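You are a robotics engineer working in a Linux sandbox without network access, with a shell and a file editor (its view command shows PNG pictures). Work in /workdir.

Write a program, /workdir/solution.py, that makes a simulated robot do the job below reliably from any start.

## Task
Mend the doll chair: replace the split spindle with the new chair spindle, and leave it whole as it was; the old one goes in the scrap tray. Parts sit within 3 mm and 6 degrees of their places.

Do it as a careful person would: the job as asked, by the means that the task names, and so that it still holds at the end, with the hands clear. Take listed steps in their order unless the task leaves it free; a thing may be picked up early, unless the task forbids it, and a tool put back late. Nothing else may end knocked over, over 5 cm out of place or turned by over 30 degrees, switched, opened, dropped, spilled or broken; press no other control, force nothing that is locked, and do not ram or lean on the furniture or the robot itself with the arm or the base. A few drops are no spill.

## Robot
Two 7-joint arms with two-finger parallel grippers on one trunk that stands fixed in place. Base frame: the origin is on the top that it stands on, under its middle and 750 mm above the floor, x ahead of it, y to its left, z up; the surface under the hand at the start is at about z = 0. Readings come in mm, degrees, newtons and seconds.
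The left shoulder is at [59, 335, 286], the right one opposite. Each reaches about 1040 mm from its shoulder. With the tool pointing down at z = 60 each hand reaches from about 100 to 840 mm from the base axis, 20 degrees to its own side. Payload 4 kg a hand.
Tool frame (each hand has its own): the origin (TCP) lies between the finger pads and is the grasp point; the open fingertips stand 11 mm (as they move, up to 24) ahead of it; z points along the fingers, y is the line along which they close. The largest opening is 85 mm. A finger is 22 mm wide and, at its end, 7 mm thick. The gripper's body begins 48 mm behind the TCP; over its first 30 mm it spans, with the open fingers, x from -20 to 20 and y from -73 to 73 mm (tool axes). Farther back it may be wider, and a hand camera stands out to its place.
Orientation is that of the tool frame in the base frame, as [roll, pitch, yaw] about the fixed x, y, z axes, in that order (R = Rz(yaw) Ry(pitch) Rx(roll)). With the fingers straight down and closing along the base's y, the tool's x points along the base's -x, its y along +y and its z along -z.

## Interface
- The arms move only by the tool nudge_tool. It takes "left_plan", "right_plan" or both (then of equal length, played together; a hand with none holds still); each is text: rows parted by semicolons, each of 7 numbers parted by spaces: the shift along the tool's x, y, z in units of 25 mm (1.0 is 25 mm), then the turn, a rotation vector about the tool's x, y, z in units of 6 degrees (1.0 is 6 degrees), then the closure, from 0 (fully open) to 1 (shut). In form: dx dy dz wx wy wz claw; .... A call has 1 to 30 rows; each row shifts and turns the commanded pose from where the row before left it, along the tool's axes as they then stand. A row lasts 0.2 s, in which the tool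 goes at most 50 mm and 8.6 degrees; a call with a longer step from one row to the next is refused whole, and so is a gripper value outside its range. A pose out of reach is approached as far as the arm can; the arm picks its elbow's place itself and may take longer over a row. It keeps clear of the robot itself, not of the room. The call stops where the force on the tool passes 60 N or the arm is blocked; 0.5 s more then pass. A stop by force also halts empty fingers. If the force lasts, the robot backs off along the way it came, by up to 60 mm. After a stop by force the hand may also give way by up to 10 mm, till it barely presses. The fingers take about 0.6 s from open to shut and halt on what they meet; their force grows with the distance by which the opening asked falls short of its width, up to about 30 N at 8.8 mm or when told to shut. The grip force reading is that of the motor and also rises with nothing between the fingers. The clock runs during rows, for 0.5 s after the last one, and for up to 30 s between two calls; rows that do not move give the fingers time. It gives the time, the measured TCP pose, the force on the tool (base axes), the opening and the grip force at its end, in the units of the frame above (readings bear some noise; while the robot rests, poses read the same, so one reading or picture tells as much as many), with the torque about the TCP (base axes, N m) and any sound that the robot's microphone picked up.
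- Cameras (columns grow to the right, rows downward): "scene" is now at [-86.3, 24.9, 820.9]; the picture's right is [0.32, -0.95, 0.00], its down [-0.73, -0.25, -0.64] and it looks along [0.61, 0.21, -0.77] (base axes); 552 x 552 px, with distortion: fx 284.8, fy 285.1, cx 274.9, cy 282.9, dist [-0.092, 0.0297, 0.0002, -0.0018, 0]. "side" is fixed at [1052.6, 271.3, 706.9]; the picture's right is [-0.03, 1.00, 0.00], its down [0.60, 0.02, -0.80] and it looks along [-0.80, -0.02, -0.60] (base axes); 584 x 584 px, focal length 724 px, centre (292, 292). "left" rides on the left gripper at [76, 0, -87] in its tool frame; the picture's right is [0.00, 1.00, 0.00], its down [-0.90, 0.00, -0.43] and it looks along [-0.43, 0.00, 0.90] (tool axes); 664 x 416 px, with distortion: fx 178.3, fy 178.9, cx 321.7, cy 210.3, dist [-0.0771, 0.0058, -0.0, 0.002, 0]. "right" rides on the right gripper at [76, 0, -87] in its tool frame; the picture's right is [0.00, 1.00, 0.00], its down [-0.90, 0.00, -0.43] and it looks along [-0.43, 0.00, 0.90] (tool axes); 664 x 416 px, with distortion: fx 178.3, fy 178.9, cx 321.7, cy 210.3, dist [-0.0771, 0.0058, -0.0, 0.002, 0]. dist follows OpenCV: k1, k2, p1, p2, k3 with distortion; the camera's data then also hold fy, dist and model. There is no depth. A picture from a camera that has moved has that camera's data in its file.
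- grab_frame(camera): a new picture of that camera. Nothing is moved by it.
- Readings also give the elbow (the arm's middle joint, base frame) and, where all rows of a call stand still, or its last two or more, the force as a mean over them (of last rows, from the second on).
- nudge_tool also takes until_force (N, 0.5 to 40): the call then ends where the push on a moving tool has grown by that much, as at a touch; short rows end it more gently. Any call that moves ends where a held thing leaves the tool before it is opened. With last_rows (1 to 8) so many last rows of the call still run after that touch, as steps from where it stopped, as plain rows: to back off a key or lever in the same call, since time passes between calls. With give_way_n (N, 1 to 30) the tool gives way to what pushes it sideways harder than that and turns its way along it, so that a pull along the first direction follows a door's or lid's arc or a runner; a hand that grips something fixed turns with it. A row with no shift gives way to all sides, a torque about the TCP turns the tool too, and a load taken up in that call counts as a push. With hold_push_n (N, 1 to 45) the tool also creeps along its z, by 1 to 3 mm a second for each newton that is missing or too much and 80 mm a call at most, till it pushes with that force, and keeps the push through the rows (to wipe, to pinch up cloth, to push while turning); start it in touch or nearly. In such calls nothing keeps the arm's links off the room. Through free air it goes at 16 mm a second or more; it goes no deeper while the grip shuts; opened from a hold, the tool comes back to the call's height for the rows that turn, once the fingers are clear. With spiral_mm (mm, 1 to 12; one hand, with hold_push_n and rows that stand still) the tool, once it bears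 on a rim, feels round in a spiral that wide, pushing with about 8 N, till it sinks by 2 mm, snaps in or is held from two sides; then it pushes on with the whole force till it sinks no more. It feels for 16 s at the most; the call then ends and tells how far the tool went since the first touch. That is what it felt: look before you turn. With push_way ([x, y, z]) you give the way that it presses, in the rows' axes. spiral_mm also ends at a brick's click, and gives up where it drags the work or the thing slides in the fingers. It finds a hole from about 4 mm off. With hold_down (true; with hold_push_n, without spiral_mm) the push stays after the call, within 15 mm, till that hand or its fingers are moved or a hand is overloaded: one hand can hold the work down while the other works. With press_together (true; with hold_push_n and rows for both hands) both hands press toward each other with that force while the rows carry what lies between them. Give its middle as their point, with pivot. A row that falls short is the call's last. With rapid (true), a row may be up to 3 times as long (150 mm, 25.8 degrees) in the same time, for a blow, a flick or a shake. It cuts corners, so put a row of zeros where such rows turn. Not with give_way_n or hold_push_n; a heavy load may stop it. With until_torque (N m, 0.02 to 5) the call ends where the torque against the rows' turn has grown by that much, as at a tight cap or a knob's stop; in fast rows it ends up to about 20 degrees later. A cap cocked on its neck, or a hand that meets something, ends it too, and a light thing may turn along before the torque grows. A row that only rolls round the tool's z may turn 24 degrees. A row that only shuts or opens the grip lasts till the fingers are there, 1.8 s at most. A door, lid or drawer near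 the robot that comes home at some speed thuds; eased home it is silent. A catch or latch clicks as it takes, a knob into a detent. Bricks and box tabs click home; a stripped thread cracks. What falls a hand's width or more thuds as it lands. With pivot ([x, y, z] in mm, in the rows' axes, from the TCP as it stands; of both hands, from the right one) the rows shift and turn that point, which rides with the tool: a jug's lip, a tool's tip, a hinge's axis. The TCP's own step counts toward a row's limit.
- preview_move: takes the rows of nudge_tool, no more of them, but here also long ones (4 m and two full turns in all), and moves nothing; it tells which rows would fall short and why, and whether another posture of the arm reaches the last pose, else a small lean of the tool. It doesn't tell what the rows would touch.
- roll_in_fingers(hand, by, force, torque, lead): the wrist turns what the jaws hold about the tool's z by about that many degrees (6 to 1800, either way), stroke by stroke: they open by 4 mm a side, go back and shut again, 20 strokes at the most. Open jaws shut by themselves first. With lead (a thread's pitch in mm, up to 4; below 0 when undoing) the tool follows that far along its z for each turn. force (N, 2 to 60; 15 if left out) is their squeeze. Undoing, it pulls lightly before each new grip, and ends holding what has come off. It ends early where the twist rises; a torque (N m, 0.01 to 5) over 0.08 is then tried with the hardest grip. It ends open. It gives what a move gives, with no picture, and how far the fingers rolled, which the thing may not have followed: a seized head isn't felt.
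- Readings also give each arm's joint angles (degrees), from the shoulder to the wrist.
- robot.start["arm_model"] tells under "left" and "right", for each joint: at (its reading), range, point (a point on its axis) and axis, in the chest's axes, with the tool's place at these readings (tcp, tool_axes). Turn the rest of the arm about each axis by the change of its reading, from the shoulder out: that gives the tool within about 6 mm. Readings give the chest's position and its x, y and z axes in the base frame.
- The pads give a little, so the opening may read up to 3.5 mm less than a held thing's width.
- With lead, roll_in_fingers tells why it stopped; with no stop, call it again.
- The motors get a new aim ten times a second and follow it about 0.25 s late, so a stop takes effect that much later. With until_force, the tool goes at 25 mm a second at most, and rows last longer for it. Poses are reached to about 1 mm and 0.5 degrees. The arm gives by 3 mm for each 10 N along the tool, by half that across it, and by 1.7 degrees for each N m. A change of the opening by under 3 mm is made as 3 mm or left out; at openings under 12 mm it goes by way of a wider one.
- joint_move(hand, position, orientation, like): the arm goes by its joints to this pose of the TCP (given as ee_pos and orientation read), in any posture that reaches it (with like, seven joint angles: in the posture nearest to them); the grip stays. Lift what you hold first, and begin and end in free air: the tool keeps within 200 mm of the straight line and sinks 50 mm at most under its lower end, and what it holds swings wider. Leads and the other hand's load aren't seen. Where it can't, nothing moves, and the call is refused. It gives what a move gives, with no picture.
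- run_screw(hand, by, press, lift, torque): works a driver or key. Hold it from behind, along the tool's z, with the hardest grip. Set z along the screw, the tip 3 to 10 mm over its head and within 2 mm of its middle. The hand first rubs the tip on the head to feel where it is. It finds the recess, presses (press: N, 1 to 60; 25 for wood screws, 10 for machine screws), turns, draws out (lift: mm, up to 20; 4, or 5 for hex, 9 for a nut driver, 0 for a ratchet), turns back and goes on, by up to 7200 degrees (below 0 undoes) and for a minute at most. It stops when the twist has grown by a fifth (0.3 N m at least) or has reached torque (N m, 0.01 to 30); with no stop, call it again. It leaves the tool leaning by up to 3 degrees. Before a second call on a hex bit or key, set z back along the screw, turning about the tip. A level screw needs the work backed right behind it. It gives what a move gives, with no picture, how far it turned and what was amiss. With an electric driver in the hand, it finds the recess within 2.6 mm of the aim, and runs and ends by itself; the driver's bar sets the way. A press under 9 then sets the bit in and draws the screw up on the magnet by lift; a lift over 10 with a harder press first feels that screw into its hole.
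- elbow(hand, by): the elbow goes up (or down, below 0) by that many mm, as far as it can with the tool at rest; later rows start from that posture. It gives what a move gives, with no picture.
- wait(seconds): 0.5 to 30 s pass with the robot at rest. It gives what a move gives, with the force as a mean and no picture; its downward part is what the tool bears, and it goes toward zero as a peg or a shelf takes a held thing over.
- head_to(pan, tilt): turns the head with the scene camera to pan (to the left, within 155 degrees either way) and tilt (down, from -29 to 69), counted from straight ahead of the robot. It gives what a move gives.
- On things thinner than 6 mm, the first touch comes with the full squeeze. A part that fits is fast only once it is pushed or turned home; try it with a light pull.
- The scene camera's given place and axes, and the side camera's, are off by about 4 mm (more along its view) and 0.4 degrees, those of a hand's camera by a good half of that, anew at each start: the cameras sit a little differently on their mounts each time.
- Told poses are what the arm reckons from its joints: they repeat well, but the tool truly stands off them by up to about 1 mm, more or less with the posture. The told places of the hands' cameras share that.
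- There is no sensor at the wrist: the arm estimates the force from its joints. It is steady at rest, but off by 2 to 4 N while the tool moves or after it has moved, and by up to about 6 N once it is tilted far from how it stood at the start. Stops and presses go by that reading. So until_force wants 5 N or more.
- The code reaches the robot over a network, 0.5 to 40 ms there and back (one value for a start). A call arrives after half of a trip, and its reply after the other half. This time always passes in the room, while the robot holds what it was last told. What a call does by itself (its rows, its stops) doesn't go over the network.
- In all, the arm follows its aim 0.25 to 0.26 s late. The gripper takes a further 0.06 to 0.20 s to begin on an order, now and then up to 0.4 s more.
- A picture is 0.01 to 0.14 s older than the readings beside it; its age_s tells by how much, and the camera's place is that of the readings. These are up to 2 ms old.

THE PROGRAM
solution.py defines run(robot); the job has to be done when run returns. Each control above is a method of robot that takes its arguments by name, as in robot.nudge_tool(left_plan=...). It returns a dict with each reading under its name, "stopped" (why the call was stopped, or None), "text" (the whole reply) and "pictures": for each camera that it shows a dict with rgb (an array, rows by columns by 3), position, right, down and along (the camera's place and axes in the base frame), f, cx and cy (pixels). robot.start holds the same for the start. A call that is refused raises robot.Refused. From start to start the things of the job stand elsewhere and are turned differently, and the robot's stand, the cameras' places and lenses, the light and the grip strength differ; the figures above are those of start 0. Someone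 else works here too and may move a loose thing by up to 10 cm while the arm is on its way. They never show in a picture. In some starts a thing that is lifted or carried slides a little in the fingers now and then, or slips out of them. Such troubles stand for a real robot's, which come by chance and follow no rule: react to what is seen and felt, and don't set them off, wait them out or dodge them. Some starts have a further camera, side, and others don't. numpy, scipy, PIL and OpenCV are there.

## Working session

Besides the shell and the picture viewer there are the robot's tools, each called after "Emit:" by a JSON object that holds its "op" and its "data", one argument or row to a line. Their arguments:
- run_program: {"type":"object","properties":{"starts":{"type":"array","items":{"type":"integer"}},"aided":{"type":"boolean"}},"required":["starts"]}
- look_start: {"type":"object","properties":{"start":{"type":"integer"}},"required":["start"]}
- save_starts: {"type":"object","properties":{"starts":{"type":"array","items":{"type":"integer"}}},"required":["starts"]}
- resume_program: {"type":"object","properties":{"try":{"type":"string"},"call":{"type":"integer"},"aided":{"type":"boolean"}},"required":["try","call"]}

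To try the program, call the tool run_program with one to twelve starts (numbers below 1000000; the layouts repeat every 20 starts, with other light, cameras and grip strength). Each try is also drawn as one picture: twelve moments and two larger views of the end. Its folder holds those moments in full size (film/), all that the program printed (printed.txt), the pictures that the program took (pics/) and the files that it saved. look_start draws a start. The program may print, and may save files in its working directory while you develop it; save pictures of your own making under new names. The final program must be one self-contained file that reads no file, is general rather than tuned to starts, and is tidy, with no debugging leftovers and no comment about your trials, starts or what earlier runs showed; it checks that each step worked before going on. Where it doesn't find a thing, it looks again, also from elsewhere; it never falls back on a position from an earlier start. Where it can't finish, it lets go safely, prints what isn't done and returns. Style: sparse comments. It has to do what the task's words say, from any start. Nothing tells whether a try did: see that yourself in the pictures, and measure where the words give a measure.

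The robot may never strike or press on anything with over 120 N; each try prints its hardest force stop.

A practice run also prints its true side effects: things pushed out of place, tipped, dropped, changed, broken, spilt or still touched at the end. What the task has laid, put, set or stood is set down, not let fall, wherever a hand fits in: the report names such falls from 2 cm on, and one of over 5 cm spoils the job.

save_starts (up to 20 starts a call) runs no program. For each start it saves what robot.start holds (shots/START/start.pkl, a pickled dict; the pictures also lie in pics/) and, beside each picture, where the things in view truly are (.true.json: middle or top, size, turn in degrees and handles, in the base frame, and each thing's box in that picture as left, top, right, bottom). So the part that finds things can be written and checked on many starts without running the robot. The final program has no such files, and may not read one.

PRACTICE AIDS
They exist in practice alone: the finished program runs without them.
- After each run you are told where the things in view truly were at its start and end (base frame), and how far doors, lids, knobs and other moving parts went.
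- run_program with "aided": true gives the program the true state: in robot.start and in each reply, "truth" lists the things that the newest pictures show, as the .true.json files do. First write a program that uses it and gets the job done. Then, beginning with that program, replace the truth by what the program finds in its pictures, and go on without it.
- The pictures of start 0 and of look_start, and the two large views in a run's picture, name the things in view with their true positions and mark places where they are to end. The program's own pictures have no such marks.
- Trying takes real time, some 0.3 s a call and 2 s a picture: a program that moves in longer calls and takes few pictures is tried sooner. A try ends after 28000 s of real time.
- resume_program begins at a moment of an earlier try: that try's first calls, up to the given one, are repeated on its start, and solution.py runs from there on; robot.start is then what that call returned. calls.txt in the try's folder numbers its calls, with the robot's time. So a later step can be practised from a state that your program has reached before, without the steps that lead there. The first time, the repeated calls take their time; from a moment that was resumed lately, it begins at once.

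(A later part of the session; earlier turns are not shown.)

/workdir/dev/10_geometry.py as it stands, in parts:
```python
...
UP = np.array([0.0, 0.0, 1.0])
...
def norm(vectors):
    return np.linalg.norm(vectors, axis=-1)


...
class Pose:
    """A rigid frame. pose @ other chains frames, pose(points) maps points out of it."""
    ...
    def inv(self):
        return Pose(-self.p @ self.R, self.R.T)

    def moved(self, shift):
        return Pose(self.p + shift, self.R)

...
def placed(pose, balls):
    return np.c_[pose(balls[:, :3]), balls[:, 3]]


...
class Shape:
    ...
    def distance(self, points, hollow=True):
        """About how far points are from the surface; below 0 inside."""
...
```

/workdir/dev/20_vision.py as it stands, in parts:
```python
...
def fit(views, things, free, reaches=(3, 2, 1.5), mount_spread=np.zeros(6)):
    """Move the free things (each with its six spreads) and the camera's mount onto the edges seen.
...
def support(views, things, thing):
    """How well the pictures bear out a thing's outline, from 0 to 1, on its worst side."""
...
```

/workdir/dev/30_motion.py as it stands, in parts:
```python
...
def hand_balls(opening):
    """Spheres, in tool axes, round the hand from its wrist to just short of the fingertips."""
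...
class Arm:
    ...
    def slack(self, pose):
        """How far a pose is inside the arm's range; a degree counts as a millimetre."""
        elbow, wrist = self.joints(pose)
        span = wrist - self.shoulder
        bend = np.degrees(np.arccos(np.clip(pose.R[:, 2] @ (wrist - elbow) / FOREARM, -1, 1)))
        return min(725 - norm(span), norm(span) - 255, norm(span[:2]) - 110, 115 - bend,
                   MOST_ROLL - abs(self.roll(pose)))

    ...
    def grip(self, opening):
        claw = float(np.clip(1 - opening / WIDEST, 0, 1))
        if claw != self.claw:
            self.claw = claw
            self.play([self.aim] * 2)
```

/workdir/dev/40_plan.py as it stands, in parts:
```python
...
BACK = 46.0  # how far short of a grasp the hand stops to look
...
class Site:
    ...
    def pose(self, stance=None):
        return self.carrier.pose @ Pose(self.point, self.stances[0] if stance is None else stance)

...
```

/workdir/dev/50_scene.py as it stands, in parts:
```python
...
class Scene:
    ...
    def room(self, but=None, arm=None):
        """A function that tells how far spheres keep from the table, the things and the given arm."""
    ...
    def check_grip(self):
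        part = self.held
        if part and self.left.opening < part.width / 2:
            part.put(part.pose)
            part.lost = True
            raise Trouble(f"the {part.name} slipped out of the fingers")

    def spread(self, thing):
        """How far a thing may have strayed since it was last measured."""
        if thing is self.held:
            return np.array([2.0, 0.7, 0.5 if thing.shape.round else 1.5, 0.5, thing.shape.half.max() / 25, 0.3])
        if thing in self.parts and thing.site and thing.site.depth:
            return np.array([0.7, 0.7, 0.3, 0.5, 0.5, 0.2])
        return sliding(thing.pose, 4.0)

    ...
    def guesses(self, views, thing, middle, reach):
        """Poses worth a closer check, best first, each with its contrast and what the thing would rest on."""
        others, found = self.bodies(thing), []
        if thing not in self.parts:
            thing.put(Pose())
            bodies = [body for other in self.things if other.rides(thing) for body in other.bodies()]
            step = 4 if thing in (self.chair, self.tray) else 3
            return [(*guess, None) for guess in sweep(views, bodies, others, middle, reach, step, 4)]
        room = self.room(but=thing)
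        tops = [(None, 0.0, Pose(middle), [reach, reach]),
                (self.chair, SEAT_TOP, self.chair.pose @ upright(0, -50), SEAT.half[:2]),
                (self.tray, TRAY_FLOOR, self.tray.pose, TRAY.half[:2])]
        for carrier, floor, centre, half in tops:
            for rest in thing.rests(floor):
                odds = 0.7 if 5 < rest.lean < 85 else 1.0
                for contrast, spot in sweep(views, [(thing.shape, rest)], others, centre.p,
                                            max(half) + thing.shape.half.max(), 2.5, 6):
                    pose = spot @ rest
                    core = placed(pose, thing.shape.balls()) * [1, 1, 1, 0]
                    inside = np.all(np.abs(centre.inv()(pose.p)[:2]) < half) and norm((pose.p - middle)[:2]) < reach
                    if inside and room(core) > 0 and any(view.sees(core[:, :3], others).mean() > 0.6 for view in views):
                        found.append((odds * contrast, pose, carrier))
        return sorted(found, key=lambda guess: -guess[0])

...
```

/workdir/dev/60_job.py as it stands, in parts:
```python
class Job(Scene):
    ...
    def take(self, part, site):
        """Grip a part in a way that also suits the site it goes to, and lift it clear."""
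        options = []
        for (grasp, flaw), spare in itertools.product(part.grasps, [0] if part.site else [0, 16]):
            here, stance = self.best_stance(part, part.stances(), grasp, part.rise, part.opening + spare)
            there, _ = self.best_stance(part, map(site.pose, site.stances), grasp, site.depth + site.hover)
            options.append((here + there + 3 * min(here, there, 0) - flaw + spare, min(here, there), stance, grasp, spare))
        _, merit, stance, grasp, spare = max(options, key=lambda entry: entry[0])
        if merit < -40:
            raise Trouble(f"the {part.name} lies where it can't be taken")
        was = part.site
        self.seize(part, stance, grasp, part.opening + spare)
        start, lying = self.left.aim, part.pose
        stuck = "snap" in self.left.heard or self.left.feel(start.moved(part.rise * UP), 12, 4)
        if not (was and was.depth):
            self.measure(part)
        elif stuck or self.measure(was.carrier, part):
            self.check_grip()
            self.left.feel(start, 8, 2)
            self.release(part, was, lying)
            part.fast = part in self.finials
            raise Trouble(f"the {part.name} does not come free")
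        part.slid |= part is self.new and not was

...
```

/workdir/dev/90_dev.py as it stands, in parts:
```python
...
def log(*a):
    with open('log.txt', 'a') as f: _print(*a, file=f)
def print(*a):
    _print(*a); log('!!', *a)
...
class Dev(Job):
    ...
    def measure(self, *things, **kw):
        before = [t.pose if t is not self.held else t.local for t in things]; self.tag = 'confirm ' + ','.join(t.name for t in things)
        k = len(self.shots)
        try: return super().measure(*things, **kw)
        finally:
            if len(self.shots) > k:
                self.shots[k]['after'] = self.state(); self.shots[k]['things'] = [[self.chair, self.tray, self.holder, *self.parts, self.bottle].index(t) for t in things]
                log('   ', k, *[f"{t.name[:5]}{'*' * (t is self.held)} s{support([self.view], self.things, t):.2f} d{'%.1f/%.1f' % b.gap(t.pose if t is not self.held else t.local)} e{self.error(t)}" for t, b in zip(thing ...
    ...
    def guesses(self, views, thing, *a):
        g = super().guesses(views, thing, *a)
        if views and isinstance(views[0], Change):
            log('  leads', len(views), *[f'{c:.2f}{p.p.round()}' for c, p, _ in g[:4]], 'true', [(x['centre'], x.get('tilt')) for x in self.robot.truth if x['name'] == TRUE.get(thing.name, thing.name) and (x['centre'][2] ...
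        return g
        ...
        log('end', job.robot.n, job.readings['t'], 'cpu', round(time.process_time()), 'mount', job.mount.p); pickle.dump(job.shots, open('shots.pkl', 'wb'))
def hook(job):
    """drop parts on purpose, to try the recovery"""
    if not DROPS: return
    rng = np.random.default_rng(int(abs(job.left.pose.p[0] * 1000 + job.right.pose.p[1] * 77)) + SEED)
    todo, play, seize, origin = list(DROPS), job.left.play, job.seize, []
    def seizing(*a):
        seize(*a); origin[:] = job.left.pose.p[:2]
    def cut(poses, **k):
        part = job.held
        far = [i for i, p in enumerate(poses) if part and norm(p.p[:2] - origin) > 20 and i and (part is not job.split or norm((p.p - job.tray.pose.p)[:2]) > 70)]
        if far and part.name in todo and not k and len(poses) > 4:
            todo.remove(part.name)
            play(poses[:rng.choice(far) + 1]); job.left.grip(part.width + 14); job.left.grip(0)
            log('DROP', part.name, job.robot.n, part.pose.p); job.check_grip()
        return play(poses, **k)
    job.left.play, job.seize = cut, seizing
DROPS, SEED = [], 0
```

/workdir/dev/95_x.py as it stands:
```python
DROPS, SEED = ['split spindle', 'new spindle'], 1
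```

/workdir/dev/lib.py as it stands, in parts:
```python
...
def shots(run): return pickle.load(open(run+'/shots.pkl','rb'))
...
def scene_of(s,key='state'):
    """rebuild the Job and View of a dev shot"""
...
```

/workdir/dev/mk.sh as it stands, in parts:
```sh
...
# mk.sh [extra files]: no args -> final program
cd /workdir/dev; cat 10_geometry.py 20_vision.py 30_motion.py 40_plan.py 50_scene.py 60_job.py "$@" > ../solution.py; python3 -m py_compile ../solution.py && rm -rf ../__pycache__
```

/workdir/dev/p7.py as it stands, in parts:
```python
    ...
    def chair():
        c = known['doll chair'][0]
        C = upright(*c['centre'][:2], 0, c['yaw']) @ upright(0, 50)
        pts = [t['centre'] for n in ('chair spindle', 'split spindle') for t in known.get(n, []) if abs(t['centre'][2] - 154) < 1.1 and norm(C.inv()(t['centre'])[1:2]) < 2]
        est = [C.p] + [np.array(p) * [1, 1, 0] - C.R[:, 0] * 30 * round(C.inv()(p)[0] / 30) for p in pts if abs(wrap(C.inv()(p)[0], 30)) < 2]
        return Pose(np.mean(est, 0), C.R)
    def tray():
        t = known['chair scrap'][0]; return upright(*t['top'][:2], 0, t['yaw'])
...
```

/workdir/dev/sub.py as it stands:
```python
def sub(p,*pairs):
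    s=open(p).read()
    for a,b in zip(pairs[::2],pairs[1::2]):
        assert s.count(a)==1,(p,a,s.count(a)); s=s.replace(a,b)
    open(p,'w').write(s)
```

```bash
cd /workdir/dev; export OMP_NUM_THREADS=1; cat > g6.py <<'E'
# support of the carrier after a lift, as it is and if it had come along
exec(open('lib.py').read())
import collections; D=collections.defaultdict(list)
for run in sorted(glob.glob('/workdir/runs/029_*')):
    S=shots(run)
    for k,s in enumerate(S):
        if 'after' not in s or len(s['things'])!=2 or 'after' not in S[k-1]: continue
        j,v,E=scene_of(s); t=j.held
        if not t or scene_of(S[k-1])[0].held: continue
        c=j.holder if t is j.new else j.chair; b=c.local; r=[]
        for dz in 0,t.rise:
            c.local=b.moved(-dz*UP)
            fit([v],j.things,{c:j.spread(c)},(4,2.5,1.5)); r.append(support([v],j.things,c))
        D[t.name].append(r)
for n,a in D.items(): print(n,len(a),np.percentile(a,[0,10,50,90,100],axis=0).T.round(2).tolist())
E
python3 g6.py
```

```text
finial 24 [[0.4, 0.45, 0.5, 0.59, 0.64], [0.06, 0.1, 0.13, 0.16, 0.26]]
crest rail 12 [[0.59, 0.66, 0.77, 0.81, 0.83], [0.06, 0.08, 0.09, 0.12, 0.14]]
split spindle 13 [[0.19, 0.19, 0.37, 0.59, 0.62], [0.04, 0.04, 0.1, 0.14, 0.16]]
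new spindle 12 [[0.32, 0.43, 0.48, 0.51, 0.55], [0.04, 0.29, 0.31, 0.32, 0.37]]
```

```bash
cd /workdir/dev; cat > /tmp/e.py <<'E'
import sys; sys.path.insert(0,'/workdir/dev')
from sub import sub
sub('60_job.py','''        if not (was and was.depth):
            self.measure(part)
        elif stuck or self.measure(was.carrier, part):
''','''        seated = bool(was and was.depth)
        chair_gone = self.measure(*[self.chair] * (seated and not part.slim), part)
        if seated and (stuck or chair_gone):
''')
sub('50_scene.py','''found.append((odds * contrast, pose, carrier))
        return sorted(found, key=lambda guess: -guess[0])''','''found.append((odds * contrast, pose, carrier))
        return sorted(found, key=lambda guess: norm((guess[1].p - middle)[:2]) / 700 * (thing in self.finials) - guess[0])''')
s=open('90_dev.py').read(); a=s.index('def hook(job)')
s=s[:a]+'''def hook(job):
    """drop parts on purpose, to try the recovery. DROPS: (name, number of the carry)"""
    if not DROPS: return
    rng = np.random.default_rng(int(abs(job.left.pose.p[0] * 1000 + job.right.pose.p[1] * 77)) + SEED)
    todo, play, seize, count, armed = list(DROPS), job.left.play, job.seize, {}, []
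    def seizing(part, *a):
        seize(part, *a); armed.clear()
        if part.fast or (job.right.pose.p[2] < 300): return
        count[part.name] = count.get(part.name, 0) + 1
        if todo and part.name == todo[0][0] and count[part.name] >= todo[0][1]: armed.append(job.left.pose.p)
    def cut(poses, **k):
        part = job.held
        far = [i for i, p in enumerate(poses) if armed and part and norm((p.p - armed[0])[:2]) > 6 and i and (part is not job.split or norm((p.p - job.tray.pose.p)[:2]) > 70)]
        if far and not k and len(poses) > 4:
            todo.pop(0); armed.clear()
            play(poses[:rng.choice(far) + 1]); job.left.grip(part.width + 14); job.left.grip(0)
            log('DROP', part.name, job.robot.n, part.pose.p, 'chair', job.chair.pose.inv()(part.pose.p)); job.check_grip()
        return play(poses, **k)
    job.left.play, job.seize = cut, seizing
DROPS, SEED = [], 0
'''
open('90_dev.py','w').write(s)
sub('90_dev.py',"[(x['centre'], x.get('tilt')) for x in","[(x['centre'], x.get('tilt'), self.chair.pose.inv()(x['centre']).round()) for x in")
E
python3 /tmp/e.py; echo "DROPS, SEED = [('finial', 1), ('finial', 3), ('crest rail', 1), ('crest rail', 3)], 1" > 95_x.py; ./mk.sh 90_dev.py 95_x.py; cat f2.py | head -30
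```

```text
# kinematic dry run of the whole job (no vision): f2.py first step [jitter seed]
exec(open('lib.py').read())
import sys,time
class Kin:
    class Refused(Exception): pass
    def __init__(s,i): s.start=start(i); s.rows=0; s.worst=99
    def set(s,arm,pose):
        R={arm.side+'_ee_pos':pose.p,arm.side+'_orientation':Rotation.from_matrix(pose.R).as_euler('xyz',degrees=True),arm.side+'_elbow':arm.joints(pose)[0],arm.side+'_joint angles':arm.posture(pose),'stopped':None,'text':''}
        return R
    def nudge_tool(s,left_plan=None,right_plan=None,until_force=0):
        J=s.J; arm=J.left if left_plan else J.right; pose=s.cmd.get(arm.side) or arm.pose
        for r in (left_plan or right_plan).split(';'):
            r=np.array(r.split(),float); assert norm(r[:3])*25<=50 and norm(r[3:6])*6<=8.6,r
            pose=pose.stepped(np.r_[r[:3]*25,r[3:6]*6]); s.rows+=1
            if arm is J.left and arm.slack(pose)<s.worst:
                import traceback; s.worst=arm.slack(pose); s.where=' '.join(f.name for f in traceback.extract_stack()[2:-2])+f' {pose.p.round()} lean {pose.lean:.0f} '+str(np.round(arm.posture(pose)))
        s.cmd[arm.side]=pose; R=s.set(arm,pose)
        near=min(J.parts,key=lambda p:norm(p.pose.p-pose.p)-40*(p.width<15 and pose.p[2]<215 and not J.rail.site is J.rail.home)) if not J.held else J.held
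        R[arm.side+'_grip_width']=(s.target.width if arm is J.left else 0) if r[6]==1 else (1-r[6])*85.3
        R['text']='heard: snap' if until_force>15 else 'heard: pop' if sys._getframe(3).f_code.co_name=='loosen' and not until_force else ''
        return R
    def preview_move(s,**k): return dict(text='')
    def joint_move(s,hand,position,orientation,like):
        s.cmd[hand]=Pose(position,Rotation.from_euler('xyz',orientation,degrees=True).as_matrix()); return s.set(s.J.left,s.cmd[hand])
class Dry(Job):
    def look(s): return None
    def measure(s,*a,**k): return []
    def press(s,*a): pass
    def seize(s,part,*a): s.robot.target=part; super().seize(part,*a)
    def find(s,thing,views):
```

Emit:
{"op": "run_program", "data": {
  "starts": [54,55,57,60,62,64],
  "aided": true
}}

```text
start 54: the program ran to its end; ended at 448 s after 282 calls; force stops 0; side effects: none; picture: runs/030_start54/film.png
truly, at the start (base frame, mm): doll chair middle [595.0, 267.0, 122.0], turned -12.0 degrees; chair spindle middle [576.0, 322.0, 154.0], turned -12.0 degrees; chair spindle middle [407.0, 402.0, 71.0], turned 17.0 degrees; chair spindle middle [634.0, 310.0, 154.0], turned -12.0 degrees; crest rail middle [605.0, 316.0, 218.0], turned -12.0 degrees; walnut finial middle [546.0, 329.0, 243.0], turned -12.0 degrees; walnut finial middle [664.0, 304.0, 243.0], turned -12.0 degrees; split spindle middle [605.0, 316.0, 154.0], turned -12.0 degrees; chair scrap top [394.0, 207.0, 5.0], turned -145.0 degrees; oil bottle middle [407.0, -25.0, 45.0], turned 45.0 degrees; spindle holder middle [407.0, 402.0, 10.0], turned 17.0 degrees
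truly, at the end (base frame, mm): doll chair middle [595.0, 268.0, 122.0], turned -12.0 degrees; chair spindle middle [575.0, 324.0, 154.0], turned -12.0 degrees; chair spindle middle [604.0, 317.0, 154.0], turned 79.0 degrees; chair spindle middle [634.0, 311.0, 154.0], turned -12.0 degrees; crest rail middle [605.0, 317.0, 218.0], turned -12.0 degrees; walnut finial middle [537.0, 294.0, 113.0], turned -132.0 degrees; walnut finial middle [635.0, 238.0, 115.0], turned 55.0 degrees; split spindle middle [394.0, 207.0, 12.0], turned -145.0 degrees; chair scrap top [394.0, 207.0, 5.0], turned -144.0 degrees; spindle holder middle [407.0, 402.0, 10.0], turned 17.0 degrees; scrap tray middle [394.0, 207.0, 15.0], turned -144.0 degrees; oil bottle middle [407.0, -25.0, 45.0], turned 45.0 degrees; wax brush middle [353.0, -80.0, 20.0], turned 45.0 degrees; beeswax tin middle [293.0, -140.0, 15.0], turned 45.0 degrees
Trouble: the finial slipped out of the fingers
Trouble: the finial slipped out of the fingers
Trouble: the finial lies where it can't be taken
Trouble: the finial lies where it can't be taken
Trouble: the finial lies where it can't be taken
Trouble: the finial lies where it can't be taken
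Trouble: the finial lies where it can't be taken
Trouble: the finial lies where it can't be taken
Trouble: the finial lies where it can't be taken
Trouble: the finial lies where it can't be taken
Trouble: the finial lies where it can't be taken
Trouble: the finial lies where it can't be taken
Trouble: the finial lies where it can't be taken
Trouble: the finial lies where it can't be taken
Trouble: the finial lies where it can't be taken
Not done: the finial is not in its place.
Not done: the finial is not in its place.

start 55: the program ran to its end; ended at 187 s after 103 calls; force stops 0; side effects: none; picture: runs/030_start55/film.png
truly, at the start (base frame, mm): doll chair middle [559.0, 286.0, 122.0], turned 6.0 degrees; chair spindle middle [524.0, 332.0, 154.0], turned 6.0 degrees; chair spindle middle [554.0, 505.0, 71.0], turned 44.0 degrees; chair spindle middle [584.0, 339.0, 154.0], turned 6.0 degrees; crest rail middle [554.0, 335.0, 218.0], turned 6.0 degrees; walnut finial middle [494.0, 329.0, 243.0], turned 6.0 degrees; walnut finial middle [614.0, 342.0, 243.0], turned 6.0 degrees; split spindle middle [554.0, 335.0, 154.0], turned 6.0 degrees; chair scrap top [349.0, 425.0, 5.0], turned 20.0 degrees; oil bottle middle [478.0, -25.0, 45.0], turned 45.0 degrees; wax brush middle [424.0, -80.0, 20.0], turned 45.0 degrees; oak gift tray middle [284.0, 53.0, 15.0], turned 45.0 degrees; beeswax tin middle [363.0, -140.0, 15.0], turned 45.0 degrees
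truly, at the end (base frame, mm): doll chair middle [559.0, 286.0, 122.0], turned 6.0 degrees; chair spindle middle [524.0, 332.0, 154.0], turned 6.0 degrees; chair spindle middle [554.0, 505.0, 71.0], turned 44.0 degrees; chair spindle middle [584.0, 339.0, 154.0], turned 6.0 degrees; crest rail middle [554.0, 335.0, 218.0], turned 6.0 degrees; walnut finial middle [512.0, 264.0, 113.0], turned 9.0 degrees; walnut finial middle [614.0, 342.0, 244.0], turned 6.0 degrees; split spindle middle [554.0, 335.0, 154.0], turned 6.0 degrees; chair scrap top [349.0, 425.0, 5.0], turned 20.0 degrees; beeswax tin middle [363.0, -140.0, 15.0], turned 45.0 degrees; wax brush middle [424.0, -80.0, 20.0], turned 45.0 degrees; oil bottle middle [478.0, -25.0, 45.0], turned 45.0 degrees
Trouble: the finial slipped out of the fingers
Trouble: the finial lies where it can't be taken
Trouble: the finial lies where it can't be taken
Trouble: the finial lies where it can't be taken
Trouble: the finial lies where it can't be taken
Trouble: the finial lies where it can't be taken
Trouble: the finial lies where it can't be taken
Trouble: the finial lies where it can't be taken
Trouble: the finial lies where it can't be taken
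Trouble: the finial lies where it can't be taken
Trouble: the finial lies where it can't be taken
Trouble: the finial lies where it can't be taken
Trouble: the finial lies where it can't be taken
Trouble: the finial lies where it can't be taken
Trouble: the finial lies where it can't be taken
Not done: the finial is not in its place.
Not done: a finial is not snapped on.
Not done: the split spindle is not in its place.
Not done: the new spindle is not in its place.

start 57: the program ran to its end; ended at 416 s after 269 calls; force stops 0; side effects: none; picture: runs/030_start57/film.png
truly, at the start (base frame, mm): doll chair middle [544.0, 318.0, 122.0], turned 54.0 degrees; chair spindle middle [485.0, 322.0, 154.0], turned 54.0 degrees; chair spindle middle [517.0, 492.0, 71.0], turned 69.0 degrees; chair spindle middle [520.0, 371.0, 154.0], turned 54.0 degrees; crest rail middle [503.0, 347.0, 218.0], turned 54.0 degrees; walnut finial middle [468.0, 298.0, 243.0], turned 54.0 degrees; walnut finial middle [538.0, 395.0, 243.0], turned 54.0 degrees; split spindle middle [503.0, 347.0, 154.0], turned 54.0 degrees; chair scrap top [355.0, 406.0, 5.0], turned 23.0 degrees; oil bottle middle [478.0, -25.0, 45.0], turned 45.0 degrees; wax brush middle [424.0, -80.0, 20.0], turned 45.0 degrees; oak gift tray middle [284.0, 53.0, 15.0], turned 45.0 degrees; beeswax tin middle [363.0, -140.0, 15.0], turned 45.0 degrees
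truly, at the end (base frame, mm): doll chair middle [544.0, 318.0, 122.0], turned 55.0 degrees; chair spindle middle [486.0, 323.0, 154.0], turned 55.0 degrees; chair spindle middle [503.0, 347.0, 154.0], turned 9.0 degrees; chair spindle middle [521.0, 372.0, 154.0], turned 55.0 degrees; crest rail middle [503.0, 347.0, 218.0], turned 55.0 degrees; walnut finial middle [480.0, 276.0, 113.0], turned -91.0 degrees; walnut finial middle [587.0, 342.0, 115.0], turned 78.0 degrees; split spindle middle [356.0, 406.0, 12.0], turned 23.0 degrees; chair scrap top [355.0, 406.0, 5.0], turned 23.0 degrees; beeswax tin middle [363.0, -140.0, 15.0], turned 45.0 degrees; scrap tray middle [355.0, 406.0, 15.0], turned 23.0 degrees; wax brush middle [424.0, -80.0, 20.0], turned 45.0 degrees; oil bottle middle [478.0, -25.0, 45.0], turned 45.0 degrees; spindle holder middle [517.0, 492.0, 10.0], turned 69.0 degrees
Trouble: the finial slipped out of the fingers
Trouble: the finial slipped out of the fingers
Trouble: the finial lies where it can't be taken
Trouble: the finial lies where it can't be taken
Trouble: the finial lies where it can't be taken
Trouble: the finial lies where it can't be taken
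Trouble: the finial lies where it can't be taken
Trouble: the finial lies where it can't be taken
Trouble: the finial lies where it can't be taken
Trouble: the finial lies where it can't be taken
Trouble: the finial lies where it can't be taken
Trouble: the finial lies where it can't be taken
Trouble: the finial lies where it can't be taken
Trouble: the finial lies where it can't be taken
Trouble: the finial lies where it can't be taken
Not done: the finial is not in its place.
Not done: the finial is not in its place.

start 60: the program ran to its end; ended at 737 s after 448 calls; force stops 0; side effects: none; picture: runs/030_start60/film.png
truly, at the start (base frame, mm): doll chair middle [594.0, 217.0, 122.0], turned 54.0 degrees; chair spindle middle [536.0, 223.0, 154.0], turned 54.0 degrees; chair spindle middle [571.0, 433.0, 71.0], turned 63.0 degrees; chair spindle middle [572.0, 271.0, 154.0], turned 54.0 degrees; crest rail middle [554.0, 247.0, 218.0], turned 54.0 degrees; walnut finial middle [518.0, 199.0, 243.0], turned 54.0 degrees; walnut finial middle [590.0, 295.0, 243.0], turned 54.0 degrees; split spindle middle [554.0, 247.0, 154.0], turned 54.0 degrees; chair scrap top [459.0, 346.0, 5.0], turned 130.0 degrees; oil bottle middle [407.0, -25.0, 45.0], turned 45.0 degrees; wax brush middle [353.0, -80.0, 20.0], turned 45.0 degrees; beeswax tin middle [293.0, -140.0, 15.0], turned 45.0 degrees; oak gift tray middle [213.0, 53.0, 15.0], turned 45.0 degrees
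truly, at the end (base frame, mm): doll chair middle [594.0, 220.0, 122.0], turned 53.0 degrees; chair spindle middle [536.0, 226.0, 154.0], turned 53.0 degrees; chair spindle middle [554.0, 250.0, 154.0], turned 7.0 degrees; chair spindle middle [573.0, 274.0, 154.0], turned 53.0 degrees; crest rail middle [554.0, 250.0, 218.0], turned 53.0 degrees; walnut finial middle [518.0, 202.0, 243.0], turned -45.0 degrees; walnut finial middle [591.0, 298.0, 243.0], turned 99.0 degrees; split spindle middle [459.0, 348.0, 12.0], turned -37.0 degrees; chair scrap top [459.0, 346.0, 5.0], turned 130.0 degrees; spindle holder middle [571.0, 433.0, 10.0], turned 63.0 degrees; scrap tray middle [459.0, 346.0, 15.0], turned 130.0 degrees; oil bottle middle [407.0, -25.0, 45.0], turned 45.0 degrees; wax brush middle [353.0, -80.0, 20.0], turned 45.0 degrees; beeswax tin middle [293.0, -140.0, 15.0], turned 45.0 degrees
Trouble: the finial slipped out of the fingers
Trouble: the finial slipped out of the fingers
Trouble: the finial could not be gripped
Trouble: the finial could not be gripped

start 62: the program ran to its end; ended at 343 s after 192 calls; force stops 0; side effects: chair finial1 is still touched; picture: runs/030_start62/film.png
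truly, at the start (base frame, mm): doll chair middle [478.0, 459.0, 122.0], turned 93.0 degrees; chair spindle middle [429.0, 426.0, 154.0], turned 93.0 degrees; chair spindle middle [587.0, 583.0, 71.0], turned 66.0 degrees; chair spindle middle [426.0, 486.0, 154.0], turned 93.0 degrees; crest rail middle [428.0, 456.0, 218.0], turned 93.0 degrees; walnut finial middle [431.0, 396.0, 243.0], turned 93.0 degrees; walnut finial middle [425.0, 516.0, 243.0], turned 93.0 degrees; split spindle middle [428.0, 456.0, 154.0], turned 93.0 degrees; chair scrap top [599.0, 245.0, 5.0], turned 19.0 degrees; oil bottle middle [513.0, 10.0, 45.0], turned 45.0 degrees; oak gift tray middle [319.0, 88.0, 15.0], turned 45.0 degrees; wax brush middle [459.0, -45.0, 20.0], turned 45.0 degrees; beeswax tin middle [399.0, -105.0, 15.0], turned 45.0 degrees
truly, at the end (base frame, mm): doll chair middle [478.0, 459.0, 122.0], turned 93.0 degrees; chair spindle middle [430.0, 427.0, 154.0], turned 93.0 degrees; chair spindle middle [587.0, 583.0, 71.0], turned 66.0 degrees; chair spindle middle [427.0, 487.0, 154.0], turned 93.0 degrees; crest rail middle [429.0, 457.0, 218.0], turned 93.0 degrees; walnut finial middle [502.0, 415.0, 115.0], turned 25.0 degrees; walnut finial middle [454.0, 513.0, 140.0], turned 50.0 degrees; split spindle middle [428.0, 457.0, 154.0], turned 93.0 degrees; chair scrap top [599.0, 245.0, 5.0], turned 19.0 degrees; spindle holder middle [587.0, 583.0, 10.0], turned 66.0 degrees; scrap tray middle [599.0, 245.0, 15.0], turned 19.0 degrees; beeswax tin middle [399.0, -105.0, 15.0], turned 45.0 degrees; wax brush middle [459.0, -45.0, 20.0], turned 45.0 degrees
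Trouble: the finial slipped out of the fingers
Trouble: the finial slipped out of the fingers
Trouble: the left hand has no free way
Trouble: the left hand has no free way
Trouble: the left hand has no free way
Trouble: the left hand has no free way
Trouble: the left hand has no free way
Trouble: the left hand has no free way
Trouble: the left hand has no free way
Trouble: the left hand has no free way
Trouble: the left hand has no free way
Trouble: the left hand has no free way
Trouble: the left hand has no free way
Trouble: the left hand has no free way
Trouble: the left hand has no free way
Not done: the finial is not in its place.
Not done: the finial is not in its place.
Not done: the split spindle is not in its place.
Not done: the new spindle is not in its place.

start 64: the program ran to its end; ended at 427 s after 235 calls; force stops 0; side effects: none; picture: runs/030_start64/film.png
truly, at the start (base frame, mm): doll chair middle [675.0, 288.0, 122.0], turned 117.0 degrees; chair spindle middle [644.0, 239.0, 154.0], turned 117.0 degrees; chair spindle middle [561.0, 438.0, 71.0], turned 6.0 degrees; chair spindle middle [617.0, 293.0, 154.0], turned 117.0 degrees; crest rail middle [630.0, 266.0, 218.0], turned 117.0 degrees; walnut finial middle [657.0, 212.0, 243.0], turned 117.0 degrees; walnut finial middle [604.0, 319.0, 243.0], turned 117.0 degrees; split spindle middle [630.0, 266.0, 154.0], turned 117.0 degrees; chair scrap top [457.0, 380.0, 5.0], turned 52.0 degrees; oil bottle middle [513.0, 10.0, 45.0], turned 45.0 degrees; wax brush middle [459.0, -45.0, 20.0], turned 45.0 degrees; oak gift tray middle [319.0, 88.0, 15.0], turned 45.0 degrees; beeswax tin middle [399.0, -105.0, 15.0], turned 45.0 degrees; scrap tray middle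 [457.0, 380.0, 15.0], turned 52.0 degrees; spindle holder middle [561.0, 438.0, 10.0], turned 6.0 degrees
truly, at the end (base frame, mm): doll chair middle [675.0, 288.0, 122.0], turned 117.0 degrees; chair spindle middle [645.0, 239.0, 154.0], turned 117.0 degrees; chair spindle middle [561.0, 438.0, 71.0], turned 6.0 degrees; chair spindle middle [617.0, 292.0, 154.0], turned 117.0 degrees; crest rail middle [662.0, 280.0, 116.0], turned 117.0 degrees; walnut finial middle [754.0, 269.0, 115.0], turned 179.0 degrees; walnut finial middle [699.0, 353.0, 115.0], turned 97.0 degrees; split spindle middle [631.0, 265.0, 154.0], turned 117.0 degrees; chair scrap top [457.0, 380.0, 5.0], turned 52.0 degrees; spindle holder middle [561.0, 438.0, 10.0], turned 6.0 degrees; beeswax tin middle [399.0, -105.0, 15.0], turned 45.0 degrees; scrap tray middle [457.0, 380.0, 15.0], turned 52.0 degrees; wax brush middle [459.0, -45.0, 20.0], turned 45.0 degrees
Trouble: the finial slipped out of the fingers
Trouble: the finial slipped out of the fingers
Trouble: the crest rail slipped out of the fingers
Trouble: the crest rail lies where it can't be taken
Trouble: the crest rail lies where it can't be taken
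Trouble: the crest rail lies where it can't be taken
Trouble: the crest rail lies where it can't be taken
Trouble: the crest rail lies where it can't be taken
Trouble: the crest rail lies where it can't be taken
Trouble: the crest rail lies where it can't be taken
Trouble: the crest rail lies where it can't be taken
Trouble: the crest rail lies where it can't be taken
Trouble: the crest rail lies where it can't be taken
Trouble: the crest rail lies where it can't be taken
Trouble: the crest rail lies where it can't be taken
Not done: the finial is not in its place.
Not done: the finial is not in its place.
Not done: the crest rail is not in its place.
Not done: the split spindle is not in its place.
Not done: the new spindle is not in its place.
```

```bash
cd /workdir/dev
for s in 54 55 57 60 62 64; do echo == $s; grep -E "DROP|leads|detect (fin|cre)|!!" ../runs/030_start$s/log.txt | grep -v "Not done\|slipped" | sed 's/leads.*true/true/; s/array//g' | cut -c1-170 | uniq | head -14; done
```

```text
== 54
DROP finial 83 [546.9 256.1 199.4] chair [-44.4 -70.7 199.4]
  ? detect finial 2 0.03 [545.9 328.3 242.5] 0 e [118.1 -23.3   1.5]
  true [([547.0, 256.0, 115.0], 0, ([-44., -71., 115.])), ([664.0, 305.0, 244.0], 0, ([ 60.,   1., 244.]))]
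  ? detect finial 2 0.61 [546.9 256.2 114.5] 0 e [ 0.1 -0.2  0.5]
DROP finial 261 [546.5 325.  273.3] chair [-58.5  -4.2 273.3]
  ? detect finial 2 0.03 [545.6 329.3 242.5] 0 e [  -8.6  -35.3 -129.5]
  true [([537.0, 294.0, 113.0], 90, ([-62., -37., 113.])), ([635.0, 238.0, 115.0], 0, ([ 46., -72., 115.]))]
  ? detect finial 2 0.57 [537.  292.9 113.5] 90 e [ 0.   1.1 -0.5]
!! Trouble: the finial lies where it can't be taken
== 55
DROP finial 82 [500.5 310.2 285.1] chair [-56.5 -20.2 285.1]
  ? detect finial 2 0.03 [498.9 333.3 242.5] 0 e [115.1   8.7   1.5]
  true [([512.0, 264.0, 113.0], 90, ([-50., -67., 113.])), ([614.0, 342.0, 244.0], 0, ([ 60.,  -0., 244.]))]
  ? detect finial 2 0.63 [512.4 263.9 113.5] 90 e [-0.4  0.1 -0.5]
!! Trouble: the finial lies where it can't be taken
== 57
DROP finial 79 [534.7 270.1 177.3] chair [-44.5 -70.1 177.3]
  ? detect finial 2 0.07 [466.8 300.8 242.5] 0 e [71.2 95.2  1.5]
  true [([536.0, 271.0, 115.0], 0, ([-43., -71., 115.])), ([538.0, 396.0, 244.0], 0, ([ 60.,   0., 244.]))]
  ? detect finial 2 0.57 [535.8 270.6 114.5] 0 e [0.2 0.4 0.5]
DROP finial 262 [476.6 294.3 278.5] chair [-58.4  -8.9 278.5]
  ? detect finial 2 0.54 [480.2 277.5 113.5] 90 e [-0.2 -1.5 -0.5]
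!! Trouble: the finial lies where it can't be taken
== 60
DROP finial 78 [585.6 170.4 170.8] chair [-43.9 -71.3 170.8]
  ? detect finial 2 0.05 [517.4 203.1 242.5] 0 e [72.6 92.9  1.5]
  true [([586.0, 170.0, 115.0], 0, ([-44., -72., 115.])), ([590.0, 296.0, 244.0], 0, ([ 60.,  -0., 244.]))]
  ? detect finial 2 0.56 [586.4 170.9 114.5] 0 e [-0.4 -0.9  0.5]
DROP finial 249 [574.4 178.3 239.2] chair [-45.7 -58.5 239.2]
  ? detect finial 2 0.08 [515.4 205.  242.5] 0 e [  59.6  -28.  -127.5]
  true [([575.0, 177.0, 115.0], 0, ([-46., -60., 115.])), ([639.0, 242.0, 115.0], 0, ([ 44., -72., 115.]))]
  ? detect finial 2 0.64 [574.4 177.6 114.5] 0 e [ 0.6 -0.6  0.5]
!! Trouble: the finial could not be gripped
  ? detect finial 2 0.05 [516.8 195.8 242.5] 0 e [  58.2  -18.8 -127.5]
  true [([575.0, 177.0, 115.0], 0, ([-46., -59., 115.])), ([639.0, 242.0, 115.0], 0, ([ 44., -73., 115.]))]
  ? detect finial 2 0.60 [574.5 177.6 114.5] 0 e [ 0.5 -0.6  0.5]
!! Trouble: the finial could not be gripped
  ? detect finial 2 0.08 [520.1 206.  242.5] 0 e [  55.9  -30.  -127.5]
== 62
DROP finial 82 [477.2 408.9 241.8] chair [-50.2 -47.  241.8]
  ? detect finial 2 0.06 [431.2 402.1 242.5] 0 e [ -6.2 113.9   1.5]
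  true [([477.0, 408.0, 115.0], 0, ([-51., -47., 115.])), ([425.0, 516.0, 244.0], 0, ([ 59.,  -0., 244.]))]
  ? detect finial 2 0.70 [477.6 408.4 114.5] 0 e [-0.6 -0.4  0.5]
  ? detect finial 2 0.90 [501.9 415.1 114.5] 0 e [ 0.1 -0.1  0.5]
DROP finial 159 [453.9 511.9 269.8] chair [ 53.5 -28.2 269.8]
  ? detect finial 2 0.05 [424.7 521.7 242.5] 0 e [  29.3   -9.7 -127.5]
  true [([502.0, 415.0, 115.0], 0, ([-46., -72., 115.])), ([454.0, 512.0, 115.0], 0, ([ 54., -28., 115.]))]
  ? detect finial 2 0.71 [454.  512.2 114.5] 0 e [-0.  -0.2  0.5]
!! Trouble: the left hand has no free way
== 64
DROP finial 92 [686.1 236.2 270.9] chair [-52.8 -35.7 270.9]
  ? detect finial 2 0.04 [657.1 211.9 242.5] 0 e [-53.1 107.1   1.5]
  true [([687.0, 235.0, 115.0], 0, ([-54., -36., 115.])), ([604.0, 319.0, 244.0], 0, ([ 58.,   0., 244.]))]
  ? detect finial 1 0.59 [686.3 235.6 114.5] 0 e [ 0.7 -0.6  0.5]
DROP finial 161 [674.  338.5 156.2] chair [ 45.  -71.1 156.2]
  ? detect finial 2 0.03 [602.4 323.5 242.5] 0 e [  72.6   14.5 -127.5]
  true [([715.0, 258.0, 115.0], 0, ([-45., -72., 115.])), ([675.0, 338.0, 115.0], 0, ([ 44., -72., 115.]))]
  ? detect finial 2 0.64 [674.3 339.1 114.5] 0 e [ 0.7 -1.1  0.5]
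DROP crest rail 197 [682.3 292.6 228.8] chair [  0.2 -58.  228.8]
  ? detect crest rail 2 0.04 [630.8 267.4 218. ] 0 e [  31.2   12.6 -102. ]
  true [([662.0, 280.0, 116.0], 0, ([ -2., -34., 116.]))]
  ? detect crest rail 2 0.09 [634.9 333.3 116. ] 0 e [ 27.1 -53.3   0. ]
  true [([662.0, 280.0, 116.0], 0, ([ -2., -34., 116.]))]
  ? detect crest rail 2 0.62 [661.6 280.4 116. ] 0 e [ 0.4 -0.4  0. ]
```

```bash
cd /workdir/dev
grep -n -B5 -A1 "could not be gripped" ../runs/030_start60/log.txt | cut -c1-150; export OMP_NUM_THREADS=1; cat > g7.py <<'E'
exec(open('lib.py').read())
S=shots('/workdir/runs/030_start60'); ims=[]
for k,s in enumerate(S):
    if s['tag'].startswith('confirm') and S[k-1]['tag'].startswith('seek') and k>40:
        j,v,E=scene_of(s,'after'); t=E[s['things'][-1]]; tool=j.left.pose@Pose(BACK*UP); room=j.room(but=t); c=j.chair.pose.inv()@tool
        hb=placed(tool,hand_balls(round(j.left.opening))); fr=room(hb[:,None]); i=np.argmin(fr)
        print(k,c.p.round(),'yaw',round(c.yaw),'lean',round(c.lean),'open',j.left.opening,'free',fr[i].round(1),hand_balls(round(j.left.opening))[i].round(),'slack',round(j.left.slack(tool)))
E
python3 g7.py
```

```text
69-  leads 2 0.43[578. 177. 114.] 0.42[580. 175. 113.] 0.28[570. 187. 113.] 0.27[568. 190. 114.] true [([575.0, 177.0, 115.0], 0, array([-46., -60., 1
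70-  ? detect finial 2 0.64 [574.4 177.6 114.5] 0 e [ 0.6 -0.6  0.5]
71-step 269 442.2 finial  -> (-60, 0, 242.5) w 39.9 [  2  36 -29  67  17  80 122]
72-    45 chair s0.25 d1.2/1.1 e[ 0.2 -2.   0. ] finia s0.40 d0.9/1.1 e[ 0.2 -1.4  0.5]
73-      # 278 455.2 nudge stopped in row 9 (left hand): touch
74:!! Trouble: the finial could not be gripped
75-step 279 456.4 finial  -> (-60, 0, 242.5) w 54.1 [ 10  36 -11  77   7  67  52]
--
78-  leads 2 0.42[577. 175. 114.] 0.42[580. 175. 114.] 0.20[570. 190. 114.] 0.20[570. 187. 114.] true [([575.0, 177.0, 115.0], 0, array([-46., -59., 1
79-  ? detect finial 2 0.60 [574.5 177.6 114.5] 0 e [ 0.5 -0.6  0.5]
80-step 299 495.6 finial  -> (-60, 0, 242.5) w 40.3 [  4  36 -25  67  14  80 123]
81-    52 chair s0.45 d0.2/0.3 e[ 0.2 -1.8  0. ] finia s0.58 d0.4/0.3 e[ 1.  -0.4  0.5]
82-      # 308 509.4 nudge stopped in row 9 (left hand): touch
83:!! Trouble: the finial could not be gripped
84-step 309 510.5 finial  -> (-60, 0, 242.5) w 54.5 [ 22  36  11  77  -7  67 -11]
45 [-47. -58. 130.] yaw -129 lean 0 open 54.1 free 0.6 [-41.   0. -92.  16.] slack 57
52 [-47. -59. 130.] yaw -54 lean 0 open 54.5 free -0.4 [-41.   0. -92.  16.] slack 57
59 [-60. -65. 130.] yaw -159 lean 45 open 53.5 free 18.9 [  0. -30.  -5.  12.] slack 35
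69 [-47. -71. 131.] yaw -75 lean 0 open 37.6 free 5.7 [-41.   0. -92.  16.] slack 55
```

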